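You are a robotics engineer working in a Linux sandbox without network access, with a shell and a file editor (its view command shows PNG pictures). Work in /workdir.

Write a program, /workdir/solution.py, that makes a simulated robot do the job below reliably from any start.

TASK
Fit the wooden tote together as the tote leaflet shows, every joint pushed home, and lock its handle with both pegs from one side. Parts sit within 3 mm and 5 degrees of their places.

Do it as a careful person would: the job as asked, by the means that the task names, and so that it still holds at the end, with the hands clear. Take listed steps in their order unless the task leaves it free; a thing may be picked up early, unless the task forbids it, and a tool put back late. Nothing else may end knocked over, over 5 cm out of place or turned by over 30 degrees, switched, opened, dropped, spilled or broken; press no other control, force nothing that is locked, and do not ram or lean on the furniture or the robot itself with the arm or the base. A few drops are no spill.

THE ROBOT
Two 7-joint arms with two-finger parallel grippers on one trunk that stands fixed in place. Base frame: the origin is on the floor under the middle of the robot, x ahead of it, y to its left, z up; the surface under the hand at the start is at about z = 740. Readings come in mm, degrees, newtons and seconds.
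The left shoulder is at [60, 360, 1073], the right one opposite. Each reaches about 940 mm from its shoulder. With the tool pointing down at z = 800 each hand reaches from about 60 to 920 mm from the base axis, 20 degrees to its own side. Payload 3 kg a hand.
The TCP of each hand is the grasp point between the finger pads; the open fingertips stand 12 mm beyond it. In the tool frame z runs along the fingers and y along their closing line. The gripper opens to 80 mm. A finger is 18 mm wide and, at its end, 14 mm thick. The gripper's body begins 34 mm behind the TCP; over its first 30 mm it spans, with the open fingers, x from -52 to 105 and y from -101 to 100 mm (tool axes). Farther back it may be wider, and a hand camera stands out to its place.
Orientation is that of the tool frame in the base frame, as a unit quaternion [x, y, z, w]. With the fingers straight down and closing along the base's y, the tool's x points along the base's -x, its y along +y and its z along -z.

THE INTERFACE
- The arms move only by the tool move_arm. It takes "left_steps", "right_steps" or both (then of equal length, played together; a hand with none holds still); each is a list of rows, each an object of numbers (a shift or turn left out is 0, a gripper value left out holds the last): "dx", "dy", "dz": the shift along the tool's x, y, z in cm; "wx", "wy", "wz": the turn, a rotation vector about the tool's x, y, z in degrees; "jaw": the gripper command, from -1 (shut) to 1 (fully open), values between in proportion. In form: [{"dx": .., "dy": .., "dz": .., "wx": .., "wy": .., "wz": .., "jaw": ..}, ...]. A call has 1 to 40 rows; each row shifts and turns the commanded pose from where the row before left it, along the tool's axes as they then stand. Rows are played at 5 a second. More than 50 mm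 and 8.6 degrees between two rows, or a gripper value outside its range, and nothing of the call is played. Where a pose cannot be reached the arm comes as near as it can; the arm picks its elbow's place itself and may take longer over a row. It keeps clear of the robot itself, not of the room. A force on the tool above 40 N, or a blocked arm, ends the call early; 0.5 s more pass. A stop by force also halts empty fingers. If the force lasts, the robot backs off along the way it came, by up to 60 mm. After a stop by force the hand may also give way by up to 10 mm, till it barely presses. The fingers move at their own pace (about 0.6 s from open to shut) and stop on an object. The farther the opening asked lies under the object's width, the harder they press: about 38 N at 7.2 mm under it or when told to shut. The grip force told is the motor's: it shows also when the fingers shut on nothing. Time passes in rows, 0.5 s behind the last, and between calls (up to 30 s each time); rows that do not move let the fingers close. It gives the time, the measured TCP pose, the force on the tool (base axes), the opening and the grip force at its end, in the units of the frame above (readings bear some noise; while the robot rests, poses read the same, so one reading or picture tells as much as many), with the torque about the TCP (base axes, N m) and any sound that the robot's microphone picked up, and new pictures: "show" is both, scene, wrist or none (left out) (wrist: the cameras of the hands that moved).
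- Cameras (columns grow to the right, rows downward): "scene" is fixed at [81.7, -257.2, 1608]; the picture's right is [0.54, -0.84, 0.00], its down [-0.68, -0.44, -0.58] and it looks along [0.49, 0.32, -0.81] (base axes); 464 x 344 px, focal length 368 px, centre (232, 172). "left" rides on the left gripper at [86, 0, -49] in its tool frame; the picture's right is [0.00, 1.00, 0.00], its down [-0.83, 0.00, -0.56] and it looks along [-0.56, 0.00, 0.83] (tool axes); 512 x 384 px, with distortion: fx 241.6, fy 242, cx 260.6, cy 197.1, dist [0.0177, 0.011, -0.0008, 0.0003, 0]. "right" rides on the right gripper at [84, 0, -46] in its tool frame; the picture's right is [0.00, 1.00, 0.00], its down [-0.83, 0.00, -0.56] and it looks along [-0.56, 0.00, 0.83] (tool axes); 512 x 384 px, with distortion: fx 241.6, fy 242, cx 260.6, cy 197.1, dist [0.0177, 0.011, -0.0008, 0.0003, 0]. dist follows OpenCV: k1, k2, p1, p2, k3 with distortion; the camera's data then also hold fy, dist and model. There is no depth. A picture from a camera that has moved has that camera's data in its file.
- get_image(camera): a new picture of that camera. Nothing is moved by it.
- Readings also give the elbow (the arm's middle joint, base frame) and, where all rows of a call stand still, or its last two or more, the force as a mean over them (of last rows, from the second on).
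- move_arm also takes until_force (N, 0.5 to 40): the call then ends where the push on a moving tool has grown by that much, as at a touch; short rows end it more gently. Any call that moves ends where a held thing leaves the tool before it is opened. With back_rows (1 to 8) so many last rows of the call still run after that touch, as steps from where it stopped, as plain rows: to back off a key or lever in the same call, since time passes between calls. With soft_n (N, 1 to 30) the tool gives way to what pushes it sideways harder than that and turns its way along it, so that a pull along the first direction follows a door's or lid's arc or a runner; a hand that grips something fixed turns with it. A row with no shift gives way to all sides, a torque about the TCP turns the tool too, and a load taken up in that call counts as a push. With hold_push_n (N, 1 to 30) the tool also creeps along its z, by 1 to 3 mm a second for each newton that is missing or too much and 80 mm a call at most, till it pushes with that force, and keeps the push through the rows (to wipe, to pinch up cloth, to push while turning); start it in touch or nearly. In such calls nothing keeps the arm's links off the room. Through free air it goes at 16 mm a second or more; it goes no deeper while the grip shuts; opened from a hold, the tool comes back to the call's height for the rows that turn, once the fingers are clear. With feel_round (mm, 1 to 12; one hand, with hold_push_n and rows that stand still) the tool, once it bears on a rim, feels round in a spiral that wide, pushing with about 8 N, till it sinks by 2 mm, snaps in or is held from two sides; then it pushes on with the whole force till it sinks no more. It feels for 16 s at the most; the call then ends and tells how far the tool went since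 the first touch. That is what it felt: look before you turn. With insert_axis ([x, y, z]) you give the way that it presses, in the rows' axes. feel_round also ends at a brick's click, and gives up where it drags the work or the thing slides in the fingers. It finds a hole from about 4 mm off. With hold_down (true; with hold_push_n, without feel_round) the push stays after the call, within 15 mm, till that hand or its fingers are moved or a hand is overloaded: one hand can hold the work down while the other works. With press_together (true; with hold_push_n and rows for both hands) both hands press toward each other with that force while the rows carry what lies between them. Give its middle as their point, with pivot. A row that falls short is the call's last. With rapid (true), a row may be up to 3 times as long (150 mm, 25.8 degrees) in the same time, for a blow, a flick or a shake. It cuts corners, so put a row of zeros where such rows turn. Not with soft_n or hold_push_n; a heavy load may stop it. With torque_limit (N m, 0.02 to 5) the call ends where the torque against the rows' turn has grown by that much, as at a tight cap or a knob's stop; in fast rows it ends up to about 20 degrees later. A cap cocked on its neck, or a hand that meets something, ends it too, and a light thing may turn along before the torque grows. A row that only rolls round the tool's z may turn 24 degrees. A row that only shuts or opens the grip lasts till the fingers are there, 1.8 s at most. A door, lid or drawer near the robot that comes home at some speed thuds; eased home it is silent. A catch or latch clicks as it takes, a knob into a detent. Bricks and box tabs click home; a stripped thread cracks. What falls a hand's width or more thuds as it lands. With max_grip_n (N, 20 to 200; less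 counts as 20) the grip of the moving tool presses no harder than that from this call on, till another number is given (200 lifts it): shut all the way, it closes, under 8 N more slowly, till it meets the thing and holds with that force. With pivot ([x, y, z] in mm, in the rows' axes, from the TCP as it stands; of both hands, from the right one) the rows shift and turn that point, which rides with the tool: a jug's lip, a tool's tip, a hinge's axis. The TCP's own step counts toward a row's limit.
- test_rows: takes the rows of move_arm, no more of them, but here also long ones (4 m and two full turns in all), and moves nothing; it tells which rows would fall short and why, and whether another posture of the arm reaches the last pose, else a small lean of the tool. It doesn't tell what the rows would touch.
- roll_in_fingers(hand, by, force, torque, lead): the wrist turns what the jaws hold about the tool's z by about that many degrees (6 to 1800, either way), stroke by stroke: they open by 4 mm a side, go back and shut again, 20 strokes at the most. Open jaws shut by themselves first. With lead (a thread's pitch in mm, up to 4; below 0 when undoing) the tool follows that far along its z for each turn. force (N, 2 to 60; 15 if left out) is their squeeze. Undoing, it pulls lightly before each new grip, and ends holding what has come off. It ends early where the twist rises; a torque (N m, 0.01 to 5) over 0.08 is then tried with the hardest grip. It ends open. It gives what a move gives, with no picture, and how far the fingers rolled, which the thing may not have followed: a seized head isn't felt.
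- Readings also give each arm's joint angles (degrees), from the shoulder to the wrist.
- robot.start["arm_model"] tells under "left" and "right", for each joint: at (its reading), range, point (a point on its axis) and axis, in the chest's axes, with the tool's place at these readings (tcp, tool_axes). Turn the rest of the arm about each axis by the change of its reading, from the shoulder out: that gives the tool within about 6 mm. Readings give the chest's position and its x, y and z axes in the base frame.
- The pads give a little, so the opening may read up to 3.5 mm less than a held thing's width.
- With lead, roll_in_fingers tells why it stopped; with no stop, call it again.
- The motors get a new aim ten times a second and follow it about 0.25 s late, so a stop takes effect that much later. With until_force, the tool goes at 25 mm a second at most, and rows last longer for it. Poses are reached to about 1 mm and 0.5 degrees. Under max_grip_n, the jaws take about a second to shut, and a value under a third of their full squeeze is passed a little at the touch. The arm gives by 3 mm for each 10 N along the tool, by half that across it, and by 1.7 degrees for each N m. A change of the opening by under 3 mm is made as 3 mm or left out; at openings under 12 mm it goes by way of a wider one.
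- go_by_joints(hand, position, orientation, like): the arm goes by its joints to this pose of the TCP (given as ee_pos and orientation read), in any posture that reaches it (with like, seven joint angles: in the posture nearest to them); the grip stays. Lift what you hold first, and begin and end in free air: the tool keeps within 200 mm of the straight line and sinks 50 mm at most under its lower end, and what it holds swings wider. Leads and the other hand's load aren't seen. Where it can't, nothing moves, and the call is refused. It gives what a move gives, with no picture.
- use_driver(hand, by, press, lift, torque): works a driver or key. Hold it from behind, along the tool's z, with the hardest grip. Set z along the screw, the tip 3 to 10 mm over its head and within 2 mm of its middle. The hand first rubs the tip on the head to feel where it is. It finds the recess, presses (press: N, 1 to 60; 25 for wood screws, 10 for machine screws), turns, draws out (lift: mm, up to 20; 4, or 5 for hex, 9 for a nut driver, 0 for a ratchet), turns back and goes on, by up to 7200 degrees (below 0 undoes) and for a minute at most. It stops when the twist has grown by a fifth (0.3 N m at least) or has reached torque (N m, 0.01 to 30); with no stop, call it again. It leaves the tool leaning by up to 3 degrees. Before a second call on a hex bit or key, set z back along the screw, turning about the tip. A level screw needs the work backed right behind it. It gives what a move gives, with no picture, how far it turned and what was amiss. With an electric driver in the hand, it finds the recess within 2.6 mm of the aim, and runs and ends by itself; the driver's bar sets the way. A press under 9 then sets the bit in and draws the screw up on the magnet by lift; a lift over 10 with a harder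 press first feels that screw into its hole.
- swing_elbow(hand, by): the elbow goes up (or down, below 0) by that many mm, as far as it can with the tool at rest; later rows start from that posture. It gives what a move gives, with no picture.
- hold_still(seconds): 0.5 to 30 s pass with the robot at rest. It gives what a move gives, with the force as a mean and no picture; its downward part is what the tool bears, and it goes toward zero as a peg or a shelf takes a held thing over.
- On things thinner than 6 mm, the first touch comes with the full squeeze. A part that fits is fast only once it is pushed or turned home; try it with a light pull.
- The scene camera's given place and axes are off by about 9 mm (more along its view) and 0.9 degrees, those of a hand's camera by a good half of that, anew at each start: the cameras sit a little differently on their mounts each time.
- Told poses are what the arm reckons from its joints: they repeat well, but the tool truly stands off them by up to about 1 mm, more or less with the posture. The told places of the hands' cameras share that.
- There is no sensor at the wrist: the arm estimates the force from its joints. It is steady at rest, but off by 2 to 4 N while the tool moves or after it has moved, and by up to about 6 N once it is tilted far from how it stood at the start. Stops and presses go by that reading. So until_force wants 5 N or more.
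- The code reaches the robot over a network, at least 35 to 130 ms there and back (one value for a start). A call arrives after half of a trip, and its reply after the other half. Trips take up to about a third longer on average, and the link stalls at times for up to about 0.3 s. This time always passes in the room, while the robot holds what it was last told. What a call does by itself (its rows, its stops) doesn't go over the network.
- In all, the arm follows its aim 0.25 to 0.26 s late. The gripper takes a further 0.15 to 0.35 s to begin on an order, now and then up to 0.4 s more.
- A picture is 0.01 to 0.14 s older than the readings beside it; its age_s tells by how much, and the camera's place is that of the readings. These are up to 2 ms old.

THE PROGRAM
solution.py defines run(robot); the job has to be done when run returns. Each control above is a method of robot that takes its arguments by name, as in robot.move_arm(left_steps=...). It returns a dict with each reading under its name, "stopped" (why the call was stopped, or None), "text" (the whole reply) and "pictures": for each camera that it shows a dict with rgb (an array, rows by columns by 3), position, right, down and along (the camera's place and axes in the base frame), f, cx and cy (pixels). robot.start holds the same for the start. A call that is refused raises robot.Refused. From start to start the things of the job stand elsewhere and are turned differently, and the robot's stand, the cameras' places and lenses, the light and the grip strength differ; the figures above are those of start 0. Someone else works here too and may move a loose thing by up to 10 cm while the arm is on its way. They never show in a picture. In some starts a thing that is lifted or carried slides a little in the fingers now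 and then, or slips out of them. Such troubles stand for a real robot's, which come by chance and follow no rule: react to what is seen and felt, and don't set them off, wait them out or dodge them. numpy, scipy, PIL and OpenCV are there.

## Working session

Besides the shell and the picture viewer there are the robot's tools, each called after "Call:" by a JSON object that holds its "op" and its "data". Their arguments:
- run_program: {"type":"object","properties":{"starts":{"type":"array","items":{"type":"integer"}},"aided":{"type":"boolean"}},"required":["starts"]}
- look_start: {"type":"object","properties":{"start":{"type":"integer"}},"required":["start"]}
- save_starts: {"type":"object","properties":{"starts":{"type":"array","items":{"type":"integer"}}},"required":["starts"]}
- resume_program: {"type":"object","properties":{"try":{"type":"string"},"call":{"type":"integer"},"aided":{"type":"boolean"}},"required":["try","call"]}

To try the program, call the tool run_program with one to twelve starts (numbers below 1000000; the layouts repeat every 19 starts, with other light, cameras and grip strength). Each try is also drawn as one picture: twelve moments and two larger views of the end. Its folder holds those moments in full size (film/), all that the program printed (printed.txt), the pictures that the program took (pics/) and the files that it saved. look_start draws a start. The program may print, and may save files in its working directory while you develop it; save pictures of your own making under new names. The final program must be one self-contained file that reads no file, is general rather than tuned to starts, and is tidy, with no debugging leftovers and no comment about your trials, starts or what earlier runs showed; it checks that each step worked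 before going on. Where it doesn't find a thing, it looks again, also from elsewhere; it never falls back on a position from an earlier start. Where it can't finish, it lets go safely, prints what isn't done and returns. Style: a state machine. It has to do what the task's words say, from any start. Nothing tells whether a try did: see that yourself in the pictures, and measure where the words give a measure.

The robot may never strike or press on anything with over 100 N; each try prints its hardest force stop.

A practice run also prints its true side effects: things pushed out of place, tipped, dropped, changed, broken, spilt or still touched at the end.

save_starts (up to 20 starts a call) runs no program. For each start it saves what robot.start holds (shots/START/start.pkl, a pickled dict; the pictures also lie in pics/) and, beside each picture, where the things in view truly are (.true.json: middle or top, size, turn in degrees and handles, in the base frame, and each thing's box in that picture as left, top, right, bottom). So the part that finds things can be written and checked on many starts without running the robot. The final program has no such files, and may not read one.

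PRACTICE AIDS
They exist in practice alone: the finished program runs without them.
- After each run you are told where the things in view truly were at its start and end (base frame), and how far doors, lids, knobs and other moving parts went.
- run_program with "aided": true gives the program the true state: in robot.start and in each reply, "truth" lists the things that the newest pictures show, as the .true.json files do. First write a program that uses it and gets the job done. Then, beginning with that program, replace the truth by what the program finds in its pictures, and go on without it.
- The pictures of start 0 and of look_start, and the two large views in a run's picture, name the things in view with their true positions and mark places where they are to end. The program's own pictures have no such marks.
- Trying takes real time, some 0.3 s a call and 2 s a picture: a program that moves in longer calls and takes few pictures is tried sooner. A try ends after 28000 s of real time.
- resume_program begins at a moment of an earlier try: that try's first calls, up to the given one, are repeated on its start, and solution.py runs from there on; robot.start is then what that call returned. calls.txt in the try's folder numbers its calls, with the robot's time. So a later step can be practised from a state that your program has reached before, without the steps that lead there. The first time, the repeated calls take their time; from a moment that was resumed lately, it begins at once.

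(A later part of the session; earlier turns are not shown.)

```bash
cd /workdir && cat src/40_plan.py
```

```text
# ---------------------------------------------------------------- planning

HAND_BODY = [block(-20, 20, -103, 103, -60, -34), block(-27, 27, -103, 103, -80, -60), block(-33, 33, -103, 103, -106, -80),
             block(-52, -20, -18, 18, -82, -41), block(74, 113, -14, 14, -86, -48), block(27, 86, -14, 14, -100, -70),
             block(-47, 47, -47, 47, -240, -106), block(-90, 90, -47, 47, -150, -112), block(-47, 47, -90, 90, -150, -112)]
LEAFLET_LEAN = np.radians(27)
TALLEST = TABLE + 160
AMPLE = 14.0        # a clearance beyond which more is no better


@functools.cache
def hand_shape(gap):
    return Shape(None, HAND_BODY + finger_blocks(gap), pitch=8.0)


def clearance(shape, pose, things):
    """Least distance of a solid at that pose from the things, up to AMPLE."""
    least = AMPLE
    for thing in things:
        seen = inv(thing.pose) @ pose
        if np.linalg.norm(seen[:3, 3]) > shape.radius + thing.shape.radius + AMPLE:
            continue
        for solid, points in ((thing.shape, apply(seen, shape.points)), (shape, apply(inv(seen), thing.shape.points))):
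            near = ((points > solid.bounds[0] - least) & (points < solid.bounds[1] + least)).all(1)
            least = solid.distance(points[near]).min(initial=least)
    return least


def cramp(room):
    """The cost of a clearance."""
    return np.inf if room < 2.5 else 3 * (max(AMPLE - room, 0) / (AMPLE - 2.5)) ** 3


def gap_between(balls, others):
    """The gap between two skeletons."""
    return np.linalg.norm(balls[:, None] - others, axis=2).min() - 2 * GIRTH


def crowding(balls, others):
    return cramp(gap_between(balls, others) / 4)


class Room:
    """What the arms have to keep clear of."""

    def __init__(self, things):
        self.things = things
        self.wall, self.leaflet, self.bare = 540, 820, None
        self.failed = collections.Counter()     # how often each grip has gone wrong

    def measure(self, plan):
        """Take the wall, the leaflets and the bare table top from the views."""
        self.wall, self.leaflet = plan.wall(), plan.leaflet()
        covered = [apply(thing.pose, thing.shape.grid)[:, :2] for thing in self.things]
        self.bare = cKDTree(np.vstack([plan.bare(), *covered]))

    def copy(self):
        room = copy.copy(self)
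        room.things = [copy.copy(thing) for thing in self.things]
        return room

    def box(self):
        """The space in which a part may lie."""
        return block(WORKTOP[0], self.leaflet, WORKTOP[2], self.wall - 10, TABLE, TALLEST + 20)

    def table_room(self, thing, pose):
        """Clearance of a thing that rests at that pose; there is none off the table or on something unknown."""
        if self.bare.query(apply(pose, thing.shape.grid)[:, :2])[0].max() > 12:
            return 0
        others = [other for other in self.things if other is not thing and other.holder is None]
        return min(self.free(apply(pose, thing.shape.points)), clearance(thing.shape, pose, others))

    def free(self, points):
        """Least distance of the points from the wall and the leaflets."""
        x, y, z = points.T
        ahead = (self.leaflet - x) * np.cos(LEAFLET_LEAN) + (z - TABLE).clip(None, 360) * np.sin(LEAFLET_LEAN)
        return min(ahead.min(), self.wall - 8 - y.max())

    def hand_room(self, tool, gap, spare=()):
        """Clearance of the hand at that pose; the spare things are not counted."""
        shape = hand_shape(round(gap))
        points = apply(tool, shape.points)
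        things = [thing for thing in self.things if thing.holder is None and thing not in spare]
        return min(self.free(points), points[:, 2].min() - TABLE + 4, clearance(shape, tool, things))

    def arm_room(self, arm, joints):
        """Clearance of the forearm and the wrist."""
        balls = arm.chain.skeleton(joints)[:-len(HAND_BALLS)]
        low = balls[balls[:, 2] < TALLEST + GIRTH + 40]
        gaps = [thing.shape.distance(apply(inv(thing.pose), low)).min() for thing in self.things if len(low) and thing.holder is None]
        return min(self.free(balls[:9]) - 75, min(gaps, default=np.inf) - GIRTH)

    def posture(self, arm, poses, other=None):
        """The easiest posture in which the arm passes through these poses, clear of the other arm's skeleton.

        It gives the strain and the joints at the last pose.
        """
        best = np.inf, None
        for swivel in (0, -30, 30):
            for joints in arm.chain.postures(poses[0], swivel):
                strain = 0
                for pose in poses:
                    joints = arm.chain.solve(pose, joints, swivel)
                    if joints is None or (room := self.arm_room(arm, joints)) < 0:
                        break
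                    crowd = 0 if other is None else crowding(arm.chain.skeleton(joints), other)
                    strain = max(strain, arm.chain.strain(joints) + (max(0, 40 - room) / 20) ** 2 + crowd)
                else:
                    if strain < best[0]:
                        best = strain, joints
            if best[0] < 0.6:
                break
        return best


class Grip:
    """A way to hold a part: the tool's pose in the part's frame, and how the open hand stands off that as it closes."""

    def __init__(self, point, yaw, tilt, width, opening, cost=0.0, aside=0, lean=0, face=np.eye(4)):
        self.tool = shift(*point) @ face @ turn(Z, yaw) @ DOWN @ turn(Y, tilt)
        self.onset = self.tool @ shift(y=aside) @ turn(X, lean)
        self.width, self.opening = width, opening + 2 * abs(aside)
        self.cost = cost + (tilt / 35) ** 2 + abs(aside) / 12 + abs(lean) / 7
        self.name = point, yaw, tilt, aside, lean

    def way(self, pose, *distances):
        """The open hand's poses at these distances from a part at that pose."""
        return [shift(*distance * way_out(pose @ self.tool)) @ pose @ self.onset for distance in distances]


def way_out(tool):
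    """The direction along the pads that is nearest to straight up."""
    return unit(Z - tool[2, 1] * tool[:3, 1])


def grabs(points, faces, yaws, width, high):
    """Grips across a part that lies with one of these faces up, with the TCP that high over the points.  It may stay cocked in them."""
    return [Grip(point + (high + abs(tilt) / 9) * face[:3, 2], 0, tilt, width, min(width + 24, 80), abs(lean) / 5, face=face @ turn(Z, yaw) @ turn(X, lean))
            for point, face, yaw, tilt, lean in itertools.product(points, faces, yaws, (0, -20, 20, -40, 40), (0, -15, 15))]


def mirrored(pairs):
    return sorted({(side * a, side * b) for a, b in pairs for side in (-1, 1)})


TILTS = (-30, -15, 0, 15, 30)
GRIPS = {
    "end": [Grip((0, 0, 113), yaw, tilt, 60, 80) for yaw in (-90, 90) for tilt in TILTS],
    "side": [Grip((x, 0, 42), yaw, tilt, 12, 28, (x / 45) ** 2 + (tilt < 0)) for x in (-66, -16, 0, 16, 66) for yaw in (0, 180) for tilt in TILTS],
    "divider": [Grip((x * side, 0, 49), 90 - 90 * side, tilt, 12, 26, (x / 45) ** 2) for side in (-1, 1)
                for x, tilt in ((26, 45), (30, 40), (36, 35), (42, 30), (48, 25), (56, 20), (62, 15), (62, 10))],
    "lid": [Grip((0, 0, 22), yaw, tilt, 20, 40, 0, *offset) for yaw in range(0, 360, 15) for tilt in TILTS
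            for offset in mirrored([(0, 0), (14, 0), (12, 10)])],
    "handle": [Grip((x, 0, 7), yaw, tilt, 26, 42, (x / 45) ** 2, *offset) for x in (-70, -35, 0, 35, 70) for yaw in (0, 180)
               for tilt in (0, 20) for offset in mirrored([(0, 0), (10, 0), (18, 0), (6, 10), (14, 10), (6, 18), (14, 18)])],
    "peg": [Grip((-13.5 - tilt / 9, 0, high), 180, tilt, 18, 28, high / 2 + abs(offset[0]) / 8, *offset) for tilt in (-15, 0, 15, 30) for high in (0, 5)
            for offset in mirrored([(0, 0), (10, 0), (0, 10), (0, 20), (10, 10), (10, 20), (-10, 20)])],
}
FLAT = turn(X, 90), turn(X, -90)
GRABS = {       # for a part that has fallen over; it then has to be passed to the other hand
    "end": grabs([70 * Z, 85 * Z], FLAT, (-90, 90), 60, 5) + grabs([-11 * Z], FLAT, (-90, 90), 50, 5),
    "side": grabs([(x, 0, 28) for x in (-119, -78, -56, 56, 78, 119)], FLAT, (0, 180), 56, 8),
    "divider": grabs([(x, 0, 28) for x in (-63, -34, -15, 15, 34, 63)], FLAT, (0, 180), 56, 8),
    "lid": grabs([y * Y for y in (-25, 0, 25)], [turn(X, 180)], (-90, 90), 62, 13.5),
    "handle": grabs([x * X for x in (-70, -35, 35, 70)], FLAT, (0, 180), 30, 2),
    "peg": grabs([56 * X], [turn(Y, 90)], range(0, 360, 45), 8, 0),
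}

ORDER = ("end", "side", "divider", "lid", "handle", "peg")
SEATS = {       # in the floor's frame
    "end": [shift(x) @ turn(Z, 90) for x in (-100, 100)],
    "side": [shift(0, y) for y in (-50, 50)],
    "divider": [shift(x) @ turn(Z, 90) for x in (-38, 38)],
    "lid": [shift(z=56)],
    "handle": [shift(z=120)],
    "peg": [shift(x, -30 * side, 120) @ turn(Z, 90 * side) for side in (-1, 1) for x in (-100, 100)],
}
TRAVEL = {"end": 17, "side": 56, "divider": 56, "lid": 6, "handle": 30, "peg": 64}      # from first touch to home
LEADS = {"end": -17 * Z, "side": 14 * Z, "divider": 14 * Z, "lid": -6 * Z, "handle": -15 * Z, "peg": 64 * X}   # what goes in first
TOPS = {"floor": (0, 0, 0), "end": (20, 0, 135), "side": (0, 0, 56), "divider": (0, 0, 56), "lid": (0, 0, 27), "handle": (0, 0, 15)}
NO_WAY = 100.0      # the cost of what can't be done


def joint_axes(kind):
    """Two ways aside and the way out of a joint, in its seat's frame."""
    return np.array([Z, Y, -X]).T if kind == "peg" else np.eye(3)


def short_of(kind, seat, distance):
    """A part's pose that far short of its seat."""
    return seat @ shift(*distance * joint_axes(kind)[:, 2])


def shortfall(kind, pose, seat):
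    """How far the outer of a part's two ends stands from home along its way in."""
    ends = SHAPES[kind].bounds * X
    return ((apply(inv(seat) @ pose, ends) - ends) @ joint_axes(kind)[:, 2]).max()


def in_joint(kind, pose, seat, beyond=-4):
    """Whether a part stands in line with its seat, and no more than beyond mm short of entering it."""
    *aside, out = apply(inv(seat), pose[:3, 3]) @ joint_axes(kind)
    lined_up = abs(pose[:3, 0] @ seat[:3, 0]) > 0.96 and pose[:3, 2] @ seat[:3, 2] > 0.96
    return lined_up and np.linalg.norm(aside) < 10 + max(beyond, 0) and -8 < out < TRAVEL[kind] + max(beyond, -TRAVEL[kind] / 4)


def righted(kind, pose):
    """Of the poses in which a part looks the same, the most upright one."""
    rolls = {"peg": range(360), "handle": (0, 180)}.get(kind, (0,))
    return min((pose @ turn(X, roll) for roll in rolls), key=slant)


def lying(thing):
    """The level pose of a thing that stands the right way up on the bare table, or else None."""
    level = footing(thing.pose) @ shift(z=-thing.shape.bounds[0, 2])
    return level if thing.holder is None and max(apart(level, thing.pose)) < 3 else None


def levelled(shape, pose):
    """The pose of a board that hangs askew in its stand, turned level about the rail that bears it."""
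    first, last = apply(pose, shape.bounds * X)
    pivot = first + (last - first) * np.clip((TABLE + 20 - first[2]) / (last[2] - first[2] + 1e-6), 0, 1)
    return shift(*pivot) @ turn(Z, heading(pose)) @ shift(-apply(inv(pose), pivot)[0])


def open_seats(tote, kind):
    """The free seats for that kind, in the floor's frame.  The second peg goes in from the side of the first."""
    taken = [inv(tote[0].pose) @ thing.pose for thing in tote if thing.kind == kind]
    seats = [seat for seat in SEATS[kind] if all(apart(seat, pose)[0] > 65 for pose in taken)]
    return [seat for seat in seats if kind != "peg" or all(seat[1, 3] * pose[1, 3] > 0 for pose in taken)]


def fingertips(point, yaw, tilt):
    """The tool's pose with the lowest edge of the shut fingers at that point."""
    return Grip(point, yaw, tilt, 0, 0).tool @ shift(9 * np.sign(tilt), 0, -12)


def stroke(arm, joints, tool, seat):
    """The arm's skeleton at both ends of a peg's way in; tool is the tool's pose in the peg's frame."""
    ends = [arm.chain.solve(short_of("peg", seat, distance) @ tool, joints, joints[2]) for distance in (0, TRAVEL["peg"] + 6)]
    return np.vstack([arm.chain.skeleton(end) for end in (joints, *ends) if end is not None])


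def plan_hold(room, arm, floor, seat, worker):
    """How the arm can best hold the tote down by its handle, as near the middle as may be, while a peg goes into the seat.

    worker is the skeleton of the arm that pushes the peg.  It gives the cost, the tool's pose and the joints.
    """
    best, side = (np.inf, None, None), -np.sign(apply(inv(floor), seat[:3, 3])[0])
    holds = []
    for along, tilt, yaw in itertools.product((25, 45, 70), (0, -20, 20, -40, 40, -55, 55), range(0, 360, 30)):
        tool = floor @ fingertips((side * along, 0, 135), yaw, tilt)
        holds.append(((tilt / 50) ** 2 + (along / 45) ** 2 + crowding(apply(tool, HAND_BALLS), worker), tool))
    for cost, tool in sorted(holds, key=lambda hold: hold[0]):
        if cost < best[0] and (cost := cost + cramp(room.hand_room(shift(z=AMPLE) @ tool, 0))) < best[0]:
            strain, joints = room.posture(arm, [shift(z=60) @ tool, tool], worker)
            best = min(best, (cost + strain, tool, joints), key=lambda hold: hold[0])
    return best


def hold_costs(room, arms, floor, seat):
    """For each arm that could push a peg into the seat, what it costs the other to hold the tote down."""
    costs, tools = {}, [Grip((-13.5, 0, 0), 180, tilt, 18, 28).tool for tilt in (0, 15, -15, 30)]
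    for (arm, helper), tool in itertools.product((arms, arms[::-1]), tools):
        if arm not in costs:
            _, joints = room.posture(arm, [short_of("peg", seat, TRAVEL["peg"]) @ tool, seat @ tool])
            if joints is not None:
                costs[arm] = plan_hold(room, helper, floor, seat, stroke(arm, joints, tool, seat))[0]
    return costs


def pick_cost(room, part, grip):
    """What it costs to set the open hand round a part."""
    if (part.pose @ grip.onset)[2, 2] > -0.5:
        return np.inf
    return grip.cost + 4 * room.failed[grip] + cramp(room.hand_room(part.pose @ grip.onset, grip.opening, [part]))


def put_costs(room, part, tool, width, seat):
    """For each way round that the part may go in: the cost, how far above its seat it has to be let go, and that seat."""
    peg = part.kind == "peg"
    slack = 3 * peg + 2.5 * bool(part.holder)
    if tool[2, 2] > -0.4:
        return [(np.inf, 0, seat)]
    return [(*min((short / 7 + cramp(room.hand_room(shift(z=short) @ pose @ tool, width + 8, [part]) + slack), short)
                  for short in ((10, 14, 18, 23) if part.kind == "divider" else (0,))), pose)
            for pose in ([seat] if peg else [seat, seat @ turn(Z, 180)])]


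def put_posture(room, arm, kind, tool, seat):
    return room.posture(arm, [seat @ tool, shift(z=40) @ short_of(kind, seat, TRAVEL[kind]) @ tool])


def plan_move(room, arms, part, seat):
    """The cheapest way to bring the part to the seat; arms tells which may do it, and at what extra cost.

    It is (cost, arm, grip, the seat as the part will stand, how far above that it has to be let go).
    """
    holder, best = part.holder, (NO_WAY,)
    for grip in [holder.grip] if holder else sorted(GRIPS[part.kind], key=lambda grip: grip.cost):
        if grip.cost > best[0]:
            break
        pick, tool = (0, inv(part.pose)) if holder else (pick_cost(room, part, grip), grip.tool)
        puts = put_costs(room, part, tool, grip.width, seat) if pick < best[0] else []
        for arm, extra in arms.items():
            if holder not in (None, arm) or all(pick + extra + put[0] >= best[0] for put in puts):
                continue
            extra += 0 if holder else pick + room.posture(arm, grip.way(part.pose, 0, 90))[0]
            for cost, short, pose in puts:
                if cost + extra < best[0]:
                    move = cost + extra + put_posture(room, arm, part.kind, tool, pose)[0], arm, grip, pose, short
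                    best = min(best, move, key=lambda move: move[0])
    return best


def plan_meeting(room, giver, held, taker, grip):
    """Where in the air a part can best be passed on: the cost and the part's pose.  held is the giver's tool in the part's frame."""
    up = unit(-held[:3, 2] - grip.tool[:3, 2])
    ahead = giver.side * unit(np.cross(apply(held, -150 * Z) - apply(grip.tool, -150 * Z), up))
    level, best = np.eye(4), (np.inf, None)
    level[:3, :3] = ahead, np.cross(up, ahead), up
    for x, yaw, pitch in itertools.product((480, 560), (0, -35, 35, -70, 70), (0, -25, 25)):
        pose = shift(x, 0, TALLEST + 150) @ turn(Z, yaw) @ turn(Y, pitch) @ level @ shift(*-(held + grip.tool)[:3, 3] / 2)
        cost, joints = room.posture(giver, [pose @ held])
        if cost < best[0] and way_out(pose @ grip.tool) @ (pose @ grip.tool)[:3, 2] < -0.7:
            cost += room.posture(taker, grip.way(pose, 0, 130), giver.chain.skeleton(joints)[:-len(HAND_BALLS)])[0]
            hand = Thing("hand", pose @ held, hand_shape(60))
            cost += cramp(min(clearance(hand_shape(grip.opening), tool, [hand]) for tool in grip.way(pose, 25, 50, 90)))
            best = min(best, (cost, pose), key=lambda meeting: meeting[0])
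    return best


def plan_relay(room, arms, part, seats):
    """The cheapest way to pick a part up as it lies, or hold it as it is held, and pass it to the other hand for one of the seats.

    It is (cost, giver, its grip, the taker's grip, the part's pose as it is passed).
    """
    holder, options, best = part.holder, [], (NO_WAY,)
    for giver, taker in (arms, arms[::-1]):
        if holder:
            picks = [(0, holder.grip, inv(part.pose))] * (giver is holder)
        else:
            picks = [(cost + room.posture(giver, grab.way(part.pose, 0, 90))[0], grab, grab.tool)
                     for grab in GRABS[part.kind] + GRIPS[part.kind][::3] if (cost := pick_cost(room, part, grab)) < NO_WAY]
        picks = sorted(picks, key=lambda pick: pick[0])[:30]
        puts = [(grip.cost + min(cost + put_posture(room, taker, part.kind, grip.tool, pose)[0] if cost < NO_WAY else cost
                                 for seat in seats for cost, _, pose in put_costs(room, part, grip.tool, grip.width, seat)), grip)
                for grip in GRIPS[part.kind] if picks and np.allclose(grip.onset, grip.tool)]
        for (pick, grab, held), (put, grip) in itertools.product(picks, puts):
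            if pick + put < NO_WAY:
                between = clearance(hand_shape(grip.opening), grip.tool, [Thing("hand", held, hand_shape(grab.opening))])
                options.append((pick + put + 4 * room.failed[grip] + cramp(between - 4), giver, grab, held, taker, grip))
    for cost, giver, grab, held, taker, grip in sorted(options, key=lambda option: option[0])[:40]:
        if cost < best[0] - 1:
            extra, meeting = plan_meeting(room, giver, held, taker, grip)
            best = min(best, (cost + extra, giver, grab, grip, meeting), key=lambda relay: relay[0])
    return best


def plan_rest(room, arm):
    """The best place on the table for what the arm holds, with its gripped side up: the cost, the tool's pose and the joints."""
    part, best = arm.load, (NO_WAY, None, None)
    face = min((turn(X, roll) for roll in range(0, 360, 90)), key=lambda face: (face @ inv(part.pose))[2, 2])
    low = TABLE + 0.5 - apply(face, part.shape.bounds)[:, 2].min()
    for x, y, yaw in itertools.product(range(380, 760, 40), range(-240, 480, 40), range(0, 360, 30)):
        pose = shift(x, y, low) @ turn(Z, yaw) @ face
        tool, cost = pose @ inv(part.pose), np.hypot(x - 520, y - 150 * arm.side) / 100
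        if cost < best[0] and (cost := cost + cramp(room.table_room(part, pose))) < best[0]:
            if (cost := cost + cramp(room.hand_room(shift(z=AMPLE) @ tool, arm.grip.opening))) < best[0]:
                strain, joints = room.posture(arm, [tool, shift(z=60) @ tool])
                best = min(best, (cost + strain, tool, joints), key=lambda rest: rest[0])
    return best


def plan_step(room, arms, tote, kind):
    """Share the open seats among the loose parts of that kind.  Gives (part, seat, move) for each, the easiest first."""
    floor, parts = tote[0].pose, [thing for thing in room.things if thing.kind == kind and thing not in tote]
    seats, moves = open_seats(tote, kind), {}
    for s, seat in enumerate(seats):
        extras = hold_costs(room, arms, floor, floor @ seat) if kind == "peg" else dict.fromkeys(arms, 0)
        moves.update({(part, s): plan_move(room, extras, part, floor @ seat) for part in parts})
    shares = [[(part, floor @ seats[s], moves[part, s]) for part, s in zip(parts, order)]
              for order in itertools.permutations(range(len(seats)), len(parts))
              if kind != "peg" or len({seats[s][1, 3] for s in order}) == 1]
    best = min(shares, key=lambda steps: sum(move[0] for _, _, move in steps))
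    return sorted(best, key=lambda step: step[2][0])


def rehearse(room, arms, way, kinds):
    """The worst cost of a move for each of these kinds, if the job were done with the floor shifted by way."""
    room, costs = room.copy(), {}
    tote = room.things[:1]
    tote[0].pose = shift(*way) @ tote[0].pose
    for kind in ORDER:
        if kind in kinds:
            costs[kind] = max(move[0] for _, _, move in plan_step(room, arms, tote, kind))
        for part, seat in zip([thing for thing in room.things if thing.kind == kind], SEATS[kind]):
            part.pose, part.holder = tote[0].pose @ seat, None
            tote.append(part)
    return costs


def plan_press(room, arms, part, poses):
    """The easiest way to bear on a part with shut fingers at these poses of it; arms tells the extra cost of each.

    It gives the cost, the arm, the tool's pose in the part's frame and the joints at the last pose.
    """
    best = (np.inf,)
    for tilt, yaw in itertools.product((0, 15, -15, 30), (180,) if part.kind == "peg" else (0, 90, 180, 270)):
        if part.kind == "peg":
            tool = Grip((-16, 0, -5), yaw, tilt, 0, 0).tool @ shift(-9, 0, -12)
        else:
            tool = fingertips(TOPS[part.kind], yaw, tilt)
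        cost = (tilt / 20) ** 2 + cramp(min(room.hand_room(pose @ tool, 0, [part]) for pose in poses) + 3)
        for arm, extra in arms.items():
            if cost + extra < best[0]:
                strain, joints = room.posture(arm, [poses[0] @ tool, shift(z=70) @ poses[-1] @ tool])
                best = min(best, (cost + extra + strain, arm, tool, joints), key=lambda press: press[0])
    return best


def plan_drag(room, arms, thing, way):
    return plan_press(room, {arm: 0 for arm in arms if not arm.load}, thing, [shift(*way) @ thing.pose, thing.pose])


def drag_ways(room, arms, thing):
    """The shifts by which a thing on the table can be dragged, the short ones first."""
    here = min(room.table_room(thing, thing.pose), 6)
    for distance, angle in itertools.product((25, 40, 60, 90), np.arange(12) * np.pi / 6):
        way = distance * np.array([np.cos(angle), np.sin(angle), 0])
        rooms = [room.table_room(thing, shift(*share * way) @ thing.pose) for share in (0.25, 0.5, 0.75, 1)]
        if min(rooms) > here - 0.5 and rooms[-1] > 6 and plan_drag(room, arms, thing, way)[0] < NO_WAY:
            yield way
```

```bash
cd /workdir && cat src/00_head.py src/10_shapes.py src/30_arm.py
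```

```text
"""Fit the wooden tote together: ends, sides, dividers, lid, handle and two locking pegs.

Lengths are in mm.  Poses are 4 x 4 matrices.  Parts are found by fitting their drawings to the
edges in the hand cameras' pictures; grasps are planned against those drawings.
"""
import collections
import copy
import functools
import itertools

import cv2
import numpy as np
from scipy import fft, ndimage
from scipy.spatial import cKDTree
from scipy.spatial.transform import Rotation

HANDS = ("left", "right")
TABLE = 740.0
X, Y, Z = np.eye(3)


# ---------------------------------------------------------------- poses

def shift(x=0.0, y=0.0, z=0.0):
    pose = np.eye(4)
    pose[:3, 3] = x, y, z
    return pose


def spin(vector):
    """Rotation matrix of a rotation vector in radians."""
    return cv2.Rodrigues(np.asarray(vector, float))[0]


def turn(axis, degrees):
    pose = np.eye(4)
    pose[:3, :3] = spin(axis * np.radians(degrees))
    return pose


def twist(step):
    """Pose of a small step: three shifts and a rotation vector in radians."""
    pose = shift(*step[:3])
    pose[:3, :3] = spin(step[3:])
    return pose


def untwist(pose):
    return np.r_[pose[:3, 3], Rotation.from_matrix(pose[:3, :3]).as_rotvec()]


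inv = np.linalg.inv


def apply(pose, points):
    return points @ pose[:3, :3].T + pose[:3, 3]


def unit(vectors):
    return vectors / np.maximum(np.linalg.norm(vectors, axis=-1, keepdims=True), 1e-9)


def apart(a, b):
    """Distance in mm and angle in degrees between two poses."""
    step = untwist(inv(a) @ b)
    return np.linalg.norm(step[:3]), np.degrees(np.linalg.norm(step[3:]))


def heading(pose):
    return np.degrees(np.arctan2(pose[1, 0], pose[0, 0]))


def slant(pose):
    """How many degrees a pose's z leans from upright."""
    return np.degrees(np.arccos(pose[2, 2].clip(-1, 1)))


def footing(pose):
    """The level frame on the table under a pose."""
    return shift(*pose[:2, 3], TABLE) @ turn(Z, heading(pose))


DOWN = turn(Y, 180)     # fingers down, closing along y, the camera looking along +x


# ---------------------------------------------------------------- drawings of the things

def block(x0, x1, y0, y1, z0, z1):
    return np.array([[x0, y0, z0], [x1, y1, z1]], float)


def both(x0, x1, y0, y1, z0, z1):
    """A block and its mirror image in x."""
    return [block(x0, x1, y0, y1, z0, z1), block(-x1, -x0, y0, y1, z0, z1)]


def block_edges(blocks, pitch):
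    """Points along the edges of a union of blocks, with their directions."""
    cuts = [np.unique(blocks[:, :, k]) for k in range(3)]
    cells = np.stack(np.meshgrid(*[(c[1:] + c[:-1]) / 2 for c in cuts], indexing="ij"), -1)
    inside = (cells[..., None, :] > blocks[:, 0]) & (cells[..., None, :] < blocks[:, 1])
    solid = np.pad(inside.all(-1).any(-1), 1).astype(int)
    points, ways = [], []
    for k in range(3):
        a, b = (k + 1) % 3, (k + 2) % 3
        grid = solid.transpose(a, b, k)
        corner = (grid[1:, 1:] + grid[:-1, 1:] + grid[1:, :-1] + grid[:-1, :-1]) % 2
        for i, j in zip(*np.nonzero(corner.any(-1))):
            ends = cuts[k][np.nonzero(np.diff(corner[i, j]))[0]]
            for start, stop in ends.reshape(-1, 2):
                count = max(2, round((stop - start) / pitch))
                run = np.zeros((count, 3))
                run[:, a], run[:, b] = cuts[a][i], cuts[b][j]
                run[:, k] = start + (stop - start) * (np.arange(count) + 1) / (count + 1)
                points.append(run)
                ways.append(np.tile(np.eye(3)[k], (count, 1)))
    return points, ways


def ring(centre, axis, radius, count=20):
    """Points round a circle about one of the axes, with their directions."""
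    a, b = np.eye(3)[(axis + 1) % 3], np.eye(3)[(axis + 2) % 3]
    angle = np.arange(count)[:, None] * 2 * np.pi / count
    return centre + radius * (np.cos(angle) * a + np.sin(angle) * b), np.cos(angle) * b - np.sin(angle) * a


class Shape:
    """A solid made of blocks and round rods (axis, a point on it, length from there, radius).

    rims are circles to be seen on it; fills are blocks that show no edges of their own.
    """

    def __init__(self, paint, blocks=(), rods=(), rims=(), fills=(), pitch=4.0):
        self.paint, self.rods = paint, [(axis, np.array(foot, float), length, radius) for axis, foot, length, radius in rods]
        points, ways = block_edges(np.array(blocks), pitch) if len(blocks) else ([], [])
        for rim in rims:
            circle, directions = ring(*rim)
            points.append(circle)
            ways.append(directions)
        self.points, self.ways = np.vstack(points), np.vstack(ways)
        self.blocks = np.array([*blocks, *fills]).reshape(-1, 2, 3)
        hulls = []
        for axis, foot, length, radius in self.rods:
            hulls.append(np.array([foot - radius, foot + radius]))
            hulls[-1][:, axis] = foot[axis], foot[axis] + length
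        self.hull = np.array([*self.blocks, *hulls])
        self.bounds = np.array([self.hull[:, 0].min(0), self.hull[:, 1].max(0)])
        self.radius = np.linalg.norm(np.abs(self.bounds).max(0))

    def grid(self):
        """Points some 8 mm apart through the box round the solid."""
        lines = [np.linspace(low, high, int((high - low) / 8) + 2) for low, high in self.bounds.T]
        return np.stack(np.meshgrid(*lines), -1).reshape(-1, 3)

    def edges(self, eye):
        """Edge points and directions, with the outlines of the rods as seen from eye."""
        points, ways = [self.points], [self.ways]
        for axis, foot, length, radius in self.rods:
            along = np.eye(3)[axis]
            out = (eye - foot) * (1 - along)
            near = min(radius / max(np.linalg.norm(out), 1e-6), 1.0)
            line = foot + along * np.arange(2, length - 1, min(radius / 1.5, 2.5))[:, None]
            for side in (-1, 1):
                points.append(line + radius * (near * unit(out) + side * np.sqrt(1 - near ** 2) * np.cross(along, unit(out))))
                ways.append(np.tile(along, (len(line), 1)))
        return np.vstack(points), np.vstack(ways)

    def hides(self, eye, points, slack=0.35):
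        """Which of the points lie behind or inside this solid, seen from eye."""
        rays = points - eye
        rays[np.abs(rays) < 1e-6] = 1e-6
        hidden = crosses(self.bounds[None] + np.array([[slack], [-slack]]), eye, rays)
        which = np.nonzero(hidden)[0]
        rays = rays[which]
        hit = np.zeros(len(rays), bool)
        if len(self.blocks):
            hit |= crosses(self.blocks + np.array([[slack], [-slack]]), eye, rays)
        for axis, foot, length, radius in self.rods:
            rest, start = [k for k in range(3) if k != axis], eye - foot
            span = np.sort((np.array([slack, length - slack]) - start[axis]) / rays[:, [axis]], 1).clip(0, 1)
            nearest = (-(rays[:, rest] @ start[rest]) / (rays[:, rest] ** 2).sum(1)).clip(span[:, 0], span[:, 1])
            close = np.linalg.norm(start[rest] + nearest[:, None] * rays[:, rest], axis=1) < radius - slack
            hit |= close & (span[:, 1] > span[:, 0])
        hidden[which] = hit
        return hidden

    def distance(self, points):
        """Distance of each point from the solid; below zero inside it."""
        out = np.maximum(self.hull[:, 0] - points[:, None], points[:, None] - self.hull[:, 1])
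        return (np.linalg.norm(out.clip(0), axis=2) + out.max(2).clip(None, 0)).min(1)


def crosses(blocks, eye, rays):
    """Which of the stretches from eye to eye + ray pass through one of the blocks."""
    a, b = (blocks[:, 0] - eye) / rays[:, None], (blocks[:, 1] - eye) / rays[:, None]
    return (np.minimum(a, b).max(2).clip(0) < np.maximum(a, b).min(2).clip(None, 1)).any(1)


def rack(length, width, slots):
    """A board stand: two slotted rails along y, joined at their ends."""
    cuts = [-length, *[at + side * gap for at, gap in slots for side in (-1, 1)], length]
    teeth = [b for y0, y1 in zip(cuts[::2], cuts[1::2]) for b in both(width - 12, width, y0, y1, 0, 36)]
    ties = [block(-width, width, -length, 12 - length, 0, 20), block(-width, width, length - 12, length, 0, 20)]
    return Shape("blue", teeth + ties + both(width - 12, width, -length, length, 0, 20))


SHAPES = {
    "floor": Shape("pine", [block(-90.6, 90.6, -70, 70, -18, 0), *both(109.4, 130, -70, 70, -18, 0),
                    block(-130, 130, 25.4, 70, -18, 0), block(-130, 130, -70, -25.4, -18, 0)]),
    "end": Shape("pine", [block(-25, 25, -9, 9, -17, 28), block(-70, 70, -9, 9, 0, 28), block(-43.6, 43.6, -9, 9, 0, 56),
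                  block(-30, 30, -9, 9, 0, 105), *both(56.4, 70, -9, 9, 0, 56), *both(9.4, 30, -9, 9, 0, 135)],
                 rims=[((x, 0, 120), 0, 4.6) for x in (-30, -9.4, 9.4, 30)]),
    "side": Shape("red", [block(-90.6, 90.6, -6, 6, 0, 28), block(-31.6, 31.6, -6, 6, 0, 56), *both(44.4, 90.6, -6, 6, 0, 56),
                   *both(44.4, 130, -6, 6, 28, 56), *both(109.4, 130, -6, 6, 0, 56)]),
    "divider": Shape("brown", [block(-70, 70, -6, 6, 28, 56), block(-43.6, 43.6, -6, 6, 0, 56), *both(56.4, 70, -6, 6, 0, 56)]),
    "lid": Shape("pine", [block(-44, 44, -56, 56, 0, 7), block(-31, 31, -43, 43, -6, 7)], rods=[(2, (0, 0, 7), 8, 7), (2, (0, 0, 15), 12, 10)],
                 rims=[((0, 0, z), 2, radius) for z, radius in ((7, 7), (15, 10), (27, 10))]),
    "handle": Shape("orange", both(90, 130, -9, 9, -15, 15), [(0, (-86, y, z), 172, 4) for y in (-9, 9) for z in (-11, 11)],
                    rims=[*[((x, y, 0), 1, 4.6) for x in (-100, 100) for y in (-9, 9)],
                          *[((x, y, z), 2, 4) for x in (-86, 86) for y in (-9, 9) for z in (-11, 11)]],
                    fills=[block(-100, 100, -9.4, 9.4, -15.4, 15.4), block(-86, 86, -13, 13, -11.5, 11.5)]),
    "peg": Shape("brown", rods=[(0, (-16, 0, 0), 16, 9), (0, (0, 0, 0), 61, 4)],
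                 rims=[((x, 0, 0), 0, radius) for x, radius in ((-15.7, 8.7), (-0.3, 8.7), (0, 4), (63, 2.8))]),
    "fork top": Shape("pine", [block(0.2, 20.6, -9, 9, 14.9, 15), block(39.4, 59.8, -9, 9, 14.9, 15)], pitch=1.5),
    "long stand": rack(101, 40, [(-77, 6.5), (-27, 6.5), (25, 9.5), (77, 9.5)]),
    "short stand": rack(50, 72, [(-26, 6.5), (26, 6.5)]),
    "peg rest": Shape("blue", [block(-25, 25, -40, 40, 0, 16), block(-25, 25, -20.5, 20.5, 0, 21),
                       block(-25, 25, 29.5, 40, 0, 21), block(-25, 25, -40, -29.5, 0, 21)]),
}


# ---------------------------------------------------------------- the arms

GIRTH = 55
HAND_BALLS = np.array([(0, -55, -65), (0, 55, -65), (65, 0, -70), (0, 0, -65), (0, 0, -130), (0, 0, -190), (0, 0, -245)], float)


class Trouble(Exception):
    """A step did not go as planned."""


class Chain:
    """Kinematics of one arm."""

    def __init__(self, start, hand):
        model, axes, chest = start["arm_model"][hand], np.array(start["chest axes"]).T, np.array(start["chest position"])
        self.zero, self.limits = np.array(model["at"]), np.array(model["range"])
        self.points, self.axes = np.array(model["point"]) @ axes.T + chest, unit(np.array(model["axis"]) @ axes.T)
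        self.tool = shift(*(axes @ model["tcp"] + chest))
        self.tool[:3, :3] = Rotation.from_matrix(axes @ np.array(model["tool_axes"]).T).as_matrix()

    def forward(self, joints):
        """The tool's pose, and a point and the axis of each joint."""
        frame, points, axes = np.eye(4), np.empty((7, 3)), np.empty((7, 3))
        for k, angle in enumerate(np.radians(joints - self.zero)):
            points[k], axes[k] = apply(frame, self.points[k]), frame[:3, :3] @ self.axes[k]
            link = np.eye(4)
            link[:3, :3] = spin(self.axes[k] * angle)
            link[:3, 3] = self.points[k] - link[:3, :3] @ self.points[k]
            frame = frame @ link
        return frame @ self.tool, points, axes

    def solve(self, pose, joints, swivel):
        """Joint angles near the given ones that reach the pose with the third joint at swivel, or None."""
        for _ in range(30):
            tool, points, axes = self.forward(joints)
            miss = np.r_[pose[:3, 3] - tool[:3, 3], 300 * cv2.Rodrigues(pose[:3, :3] @ tool[:3, :3].T)[0].ravel(),
                         100 * np.radians(swivel - joints[2])]
            if np.linalg.norm(miss) < 0.5:
                return joints
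            jacobian = np.vstack([np.cross(axes, tool[:3, 3] - points).T, 300 * axes.T, 100 * np.eye(7)[2]])
            step = np.degrees(np.linalg.solve(jacobian.T @ jacobian + 100 * np.eye(7), jacobian.T @ miss))
            moved = (joints + step * min(1, 30 / np.abs(step).max())).clip(self.limits[:, 0] + 2, self.limits[:, 1] - 2)
            if np.abs(moved - joints).max() < 0.02:
                break
            joints = moved
        return None

    def postures(self, pose, swivel):
        """Elbow-up postures that reach the pose."""
        way = pose[:3, 3] - 210 * pose[:3, 2] - self.points[0]
        bearing = np.degrees(np.arctan2(way[1], way[0]))
        roll = heading(pose @ inv(DOWN)) - bearing
        for last in (roll - 360, roll, roll + 360):
            last *= self.axes[6, 2]
            if self.limits[6, 0] - 45 < last < self.limits[6, 1] + 45:
                guess = np.array([(bearing * self.axes[0, 2]) - 0.7 * swivel, 15, swivel, 110, 0, 55, last])
                joints = self.solve(pose, guess.clip(*self.limits.T), swivel)
                if joints is not None:
                    yield joints

    def skeleton(self, joints):
        """Centres of balls of radius GIRTH that cover the forearm, the wrist and the hand."""
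        tool, points, axes = self.forward(joints)
        forearm = np.linspace(points[3], points[4], 9)
        return np.vstack([forearm, forearm[4:] + 70 * axes[5], forearm[4:] - 70 * axes[5], apply(tool, HAND_BALLS)])

    def strain(self, joints):
        """How awkward a posture is: near the joints' limits, stretched out or with the elbow swung aside."""
        room = np.minimum(joints - self.limits[:, 0], self.limits[:, 1] - joints)
        return (((20 - room).clip(0) / 8) ** 2).sum() + (max(0, 62 - joints[3]) / 10) ** 2 + (joints[2] / 40) ** 2 + (joints[4] / 90) ** 2


def camera_pose(picture):
    pose = shift(*picture["position"])
    pose[:3, :3] = Rotation.from_matrix(np.array([picture[k] for k in ("right", "down", "along")]).T).as_matrix()
    return pose


class Arm:
    """One arm with its hand and camera.  pose is where the tool is, aim where it is told to be."""

    def __init__(self, robot, hand):
        self.robot, self.hand = robot, hand
        self.side = 1 if hand == "left" else -1
        self.chain = Chain(robot.start, hand)
        self.read(robot.start)
        self.aim = self.pose
        self.mount = self.told_mount = inv(self.pose) @ camera_pose(robot.start["pictures"][hand])
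        self.load = self.grip = None

    def read(self, reply):
        self.pose = shift(*reply[self.hand + "_ee_pos"])
        self.pose[:3, :3] = Rotation.from_quat(reply[self.hand + "_orientation"]).as_matrix()
        self.joints = np.array(reply[self.hand + "_joint angles"], float)
        self.gap = reply[self.hand + "_finger_gap"]
        self.force = np.array(reply[self.hand + "_force"], float)
        self.stopped = reply["stopped"]
        if self.stopped:
            self.aim = self.pose

    def view(self, reply):
        """The reply's picture.  The camera's axes are told more finely than the tool's, so they refine the pose."""
        picture = reply["pictures"][self.hand]
        self.pose = self.pose.copy()
        self.pose[:3, :3] = camera_pose(picture)[:3, :3] @ self.told_mount[:3, :3].T
        return View(self, picture, self.pose, self.gap)

    def play(self, rows, **options):
        reply = self.robot.move_arm(**{self.hand + "_steps": rows}, **options)
        self.read(reply)
        return reply

    def look(self):
        return self.view(self.play([{}, {}], show="wrist"))

    def rows(self, target, step):
        """Rows along the straight line from the aim to the target."""
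        way, angle = target[:3, 3] - self.aim[:3, 3], np.degrees(untwist(inv(self.aim) @ target)[3:])
        count = max(1, int(np.ceil(max(np.linalg.norm(way) / step, np.linalg.norm(angle) / min(6, step)))))
        rows, axes = [], self.aim[:3, :3]
        for _ in range(count):
            values = np.r_[axes.T @ way / 10, angle] / count
            rows.append(dict(zip(("dx", "dy", "dz", "wx", "wy", "wz"), map(float, values))))
            axes = axes @ spin(np.radians(angle) / count)
        return rows

    def path(self, targets, step=25.0, rest=0, **options):
        """Move in straight lines through the targets, step mm a row.  True if nothing stopped it."""
        rows = []
        for target in targets:
            rows += self.rows(target, step)
            self.aim = target
        rows += [{}] * rest
        for first in range(0, len(rows), 40):
            self.play(rows[first:first + 40], **options)
            if self.stopped:
                return False
        return True

    def line(self, target, step=25.0, **options):
        return self.path([target], step, **options)

    def rest(self):
        """Stand still for a moment and give the force on the tool."""
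        stopped = self.stopped
        self.play([{}, {}])
        self.stopped = stopped
        return self.force

    def settle(self, target):
        """Move to a near target with a last row that is large enough to be followed closely."""
        return self.path([shift(z=2) @ target @ turn(Z, 1.3)], 10) and self.line(target)

    def swing(self, target, joints):
        """Move by the joints into the given posture.  True if the arm got there."""
        try:
            self.read(self.robot.go_by_joints(hand=self.hand, position=target[:3, 3].tolist(), like=joints.tolist(),
                                              orientation=Rotation.from_matrix(target[:3, :3]).as_quat().tolist()))
        except self.robot.Refused as why:
            log("    REFUSED", why, self.joints, joints, show(self.pose), show(target))
            return False
        self.aim = self.pose
        return not self.stopped

    def jaws(self, gap, **options):
        self.play([{"jaw": float(np.clip(gap / 40 - 1, -1, 1))}, {}, {}, {}], **options)


def gaze(arm, target, distance, bearing, slope):
    """Tool pose whose camera looks at the target along that bearing, slope degrees below the horizon."""
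    camera = shift(*target) @ turn(Z, bearing) @ turn(Y, slope + 90) @ turn(Z, 90) @ shift(z=-distance)
    return camera @ inv(arm.mount)
```

```bash
cd /workdir && ls runs/047_start74 && grep -n "choose peg" runs/047_start74/log.txt && awk '/choose peg/{f=1} f' runs/047_start74/log.txt | head -90 | cut -c1-200
```

```text
calls.txt
film
film.png
log.txt
pics
printed.txt
snap.pkl
solution.py
views.pkl
54:choose peg right 4.8 ((-13.5, 0, 0), 180, 0, 0, 0) 0
125:choose peg left 8.7 ((-13.5, 0, 0), 180, 0, 0, 20) 0
choose peg right 4.8 ((-13.5, 0, 0), 180, 0, 0, 0) 0
== fetch t=698.4 real=573
  see peg 27 m 0.96/118 [ 0.3  0.4  0.2 -0.   1.   0.2] true-est [ 0.5 -0.2 -1.1]
  see peg 28 m 0.90/234 [ 0.1  0.2 -0.6  0.   0.2  0.1] true-est [ 0.3 -0.4 -0.4]
  gap 16.8 [-0.1  0.  -0.6]
  in hand 29 m 0.87/103 [-0.1 -0.1 -0.1  0.   0.4 -0.1] 16.8
== bring t=717.4 real=584
== align t=721.0 real=587
  in hand 30 m 0.83/103 [-0.1 -0.1 -0.3 -0.   0.2 -0.1] 16.8
  tote m 0.84/303 [-0.5  0.1  0.  -0.3 -0.3 -0.1] true-est [ 0.   0.4 -0. ]
  hold 2.6 [523.6  217.33 907.05] yaw 67.54 tilt [-47.14  -0.09]
  bears 10.3 [-3.4 -1.3 30.2] 1.6
  fork 31 m 0.77/50 [-1.1 -4.4  0.   0.  -0.  -0. ]
  in hand 32 m 0.85/103 [-0.1 -0.1 -0.4 -0.   0.1 -0.1] 16.8
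  askew [ 0.34 -0.37  0.31  0.49  0.21 -0.14]
  in hand 33 m 0.84/103 [-0.1 -0.1 -0.4 -0.   0.1 -0.1] 16.8
  askew [ 0.18 -0.71  0.04 -0.03  0.24 -0.13]
    from [ 0.32 -0.05 66.63]
== pin t=747.6 real=625
     [ 0.  0. 67.] [-0.08  0.1  67.02] [-0.5  0.3 -1.3] -0.6
     [ 0.  0. 65.] [ 0.72  0.22 64.78] [ 0.2 -0.4 -1. ] -0.7
     [ 0.  0. 63.] [ 0.42 -0.23 62.92] [ 0.5  0.9 -1.2] -0.7
     [ 0.  0. 61.] [ 0.15 -0.04 61.67] [ 0.  -0.2  1. ] 1.2
     [ 0.  0. 59.] [-0.15  0.38 61.01] [ 0.7 -1.   4.6] 4.2
     [ 0.  0. 57.] [ 0.22 -0.13 59.79] [ 1.3 -0.4  6.1] 5.7
     [ 0.  0. 55.] [ 0.16  0.02 57.85] [ 0.5 -0.5  6.5] 6.0
     [ 0.  0. 53.] [-0.04  0.35 55.69] [ 0.7 -0.6  7.6] 6.3
     [ 0.    0.   60.69] [ 0.68  0.23 59.8 ] [ 0.4  1.  -1.1] -1.4
     [-1.6   0.   60.69] [-1.32  0.14 60.62] [ 0.5  1.3 -1.2] -0.6
     [-1.6   0.   58.69] [-0.82  0.3  58.78] [-0.1  1.1 -0.9] -0.4
     [-1.6   0.   56.69] [-1.38  0.82 56.5 ] [-1.2  0.5  0.9] 0.3
     [-1.6   0.   53.19] [-1.02  0.97 55.69] [0.4 0.6 8.2] 6.4
     [-1.6   0.   60.69] [-1.32  0.83 60.53] [-0.8  0.7 -1. ] -0.6
     [ 1.6   0.   60.69] [ 1.68  0.62 60.46] [-0.1 -0.3 -0.6] -0.5
     [ 1.6   0.   58.69] [ 2.18  0.56 58.45] [-0.3 -0.1 -0.1] -0.3
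     [ 1.6   0.   56.69] [ 2.38  0.75 56.81] [-0.3  0.5 -0.2] 0.0
     [ 1.6   0.   53.19] [ 2.48  1.34 55.87] [0.5 0.  7.3] 6.1
     [ 1.6   0.   60.87] [ 2.29  0.15 60.72] [ 0.2 -0.1 -0.4] -0.3
     [ 0.    1.2  60.87] [ 0.29  1.84 60.5 ] [-0.  -0.1 -0.4] -0.6
     [ 0.    1.2  58.87] [ 0.49  2.21 58.74] [ 0.7  0.4 -0.3] -0.3
     [ 0.    1.2  56.87] [ 0.99  1.68 56.51] [ 0.7  0.7 -0.9] -0.8
     [ 0.    1.2  53.37] [-0.33  2.72 53.27] [-1.3  1.3  0.6] 0.2
     [ 0.    1.2  49.87] [-0.28  2.44 49.9 ] [-0.9  2.1  0.8] 0.4
     [ 0.    1.2  46.37] [-0.18  2.14 45.68] [-0.7  1.9 -1.1] -1.2
     [ 0.    1.2  42.87] [ 0.12  2.44 42.51] [-0.3  1.4  0.7] -0.0
     [ 0.    1.2  39.37] [ 0.12  2.38 39.32] [0.2 1.9 0.7] 0.3
     [ 0.    1.2  35.87] [ 0.02  2.53 35.39] [1.  2.5 0.3] -0.3
     [ 0.    1.2  32.37] [-0.08  3.19 33.49] [0.6 1.8 3.8] 2.9
     [ 0.    1.2  30.37] [-0.08  3.29 31.15] [0.5 2.4 1.5] 1.5
     [ 0.    1.2  26.87] [-0.48  3.19 28.04] [0.8 2.7 1.6] 1.9
     [ 0.    1.2  23.37] [ 0.02  3.08 23.32] [-0.4  2.4  1.2] 0.5
     [ 0.    1.2  19.87] [ 0.12  3.18 20.18] [-0.9  3.1  1.2] 0.9
     [ 0.    1.2  16.37] [ 0.02  3.25 16.84] [-1.1  3.6  1.5] 1.2
     [ 0.    1.2  12.87] [ 0.12  3.37 13.09] [-1.2  3.6  1.4] 0.9
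     [0.   1.2  9.37] [0.02 3.47 9.25] [-1.1  3.1  1.6] 0.6
     [0.   1.2  5.87] [0.42 3.45 5.92] [-0.4  3.5  1.9] 0.9
     [0.   1.2  2.37] [0.42 3.21 2.53] [-0.9  4.2  0.9] 0.6
     [0.   1.2  0.37] [0.52 3.37 0.27] [-0.5  3.4  0.6] 0.2
     [ 0.    1.2  -1.63] [ 0.62  3.16 -1.32] [0.1 3.6 0.5] 0.6
     [ 0.    1.2  -3.63] [ 0.32  3.31 -3.26] [-0.4  3.8  0.9] 0.8
     [ 0.    1.2  -5.63] [ 0.22  3.52 -4.79] [-0.1  2.4  1.1] 1.4
     [ 0.    1.2  -7.63] [ 0.72  3.52 -7.5 ] [0.2 4.1 1.6] 0.9
     [ 0.    1.2  -9.63] [ 0.57  3.54 -7.72] [1.3 2.2 4.6] 4.1
     [  0.     1.2  -11.63] [ 0.57  3.82 -8.34] [2.5 2.5 9.3] 7.7
     [ 0.    1.2  -9.34] [ 0.37  3.6  -8.03] [1.5 1.7 5.1] 3.8
== release t=802.6 real=720
== check t=814.1 real=728
  tote m 0.79/568 [ 0.1 -0.4 -0.2 -2.1 -0.   0.4] true-est [-0.2  0.7 -0.7]
  fork 34 m 0.87/220 [ 0.7 -0.2  0.   0.  -0.   0. ]
  seated 34 m 1.00/40 [-0. -0.  0. -0.  0.  0.] true-est [-0.3  0.2 -0.2] short -0.2 TRUE short 1 end [-0.7 -0.2 -0. ]
== choose t=815.1 real=729
choose peg left 8.7 ((-13.5, 0, 0), 180, 0, 0, 20) 0
== fetch t=815.1 real=730
  see peg 35 m 0.86/114 [ 0.   0.3  0.7 -0.   0.3  0.4] true-est [ 0.  -0.7 -1.7]
  see peg 36 m 0.79/227 [ 0.  -0.  -0.5 -0.  -0.5  0. ] true-est [-0.  -0.7 -1.4]
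  gap 16.8 [-1.5  0.5  1.5]
  in hand 37 m 0.87/104 [-0.  -0.4  0.6 -0.  -0.5  0.1] 16.8
== bring t=838.3 real=742
== align t=843.8 real=746
  in hand 38 m 0.79/103 [ 0.1 -0.4 -0.1 -0.  -5.6  0. ] 16.8
  tote m 0.88/290 [-0.6 -1.4  0.5 -0.1 -0.2  0. ] true-est [ 0.3  0.5 -0.5]
  hold 2.4 [537.53 122.96 908.62] yaw -51.23 tilt [-36.76   0.21]
  bears 14.8 [-5.7 -2.3 27.9] 0.6
  fork 39 m 0.97/66 [-0.5  0.6 -0.   0.   0.   0.2]
  in hand 40 m 0.81/103 [ 0.2 -0.4  0.6 -0.  -5.4  0.1] 16.8
  askew [ 0.57  1.37 -0.45  0.08 -0.05 -0.2 ]
    from [-0.32 -0.66 67.13]
== pin t=870.7 real=780
     [ 0.  0. 67.] [-0.62 -0.73 67.34] [ 0.3 -0.2 -0.9] -0.1
     [ 0.  0. 65.] [ 0.08 -0.45 65.27] [0.4 0.7 0.2] 0.4
```

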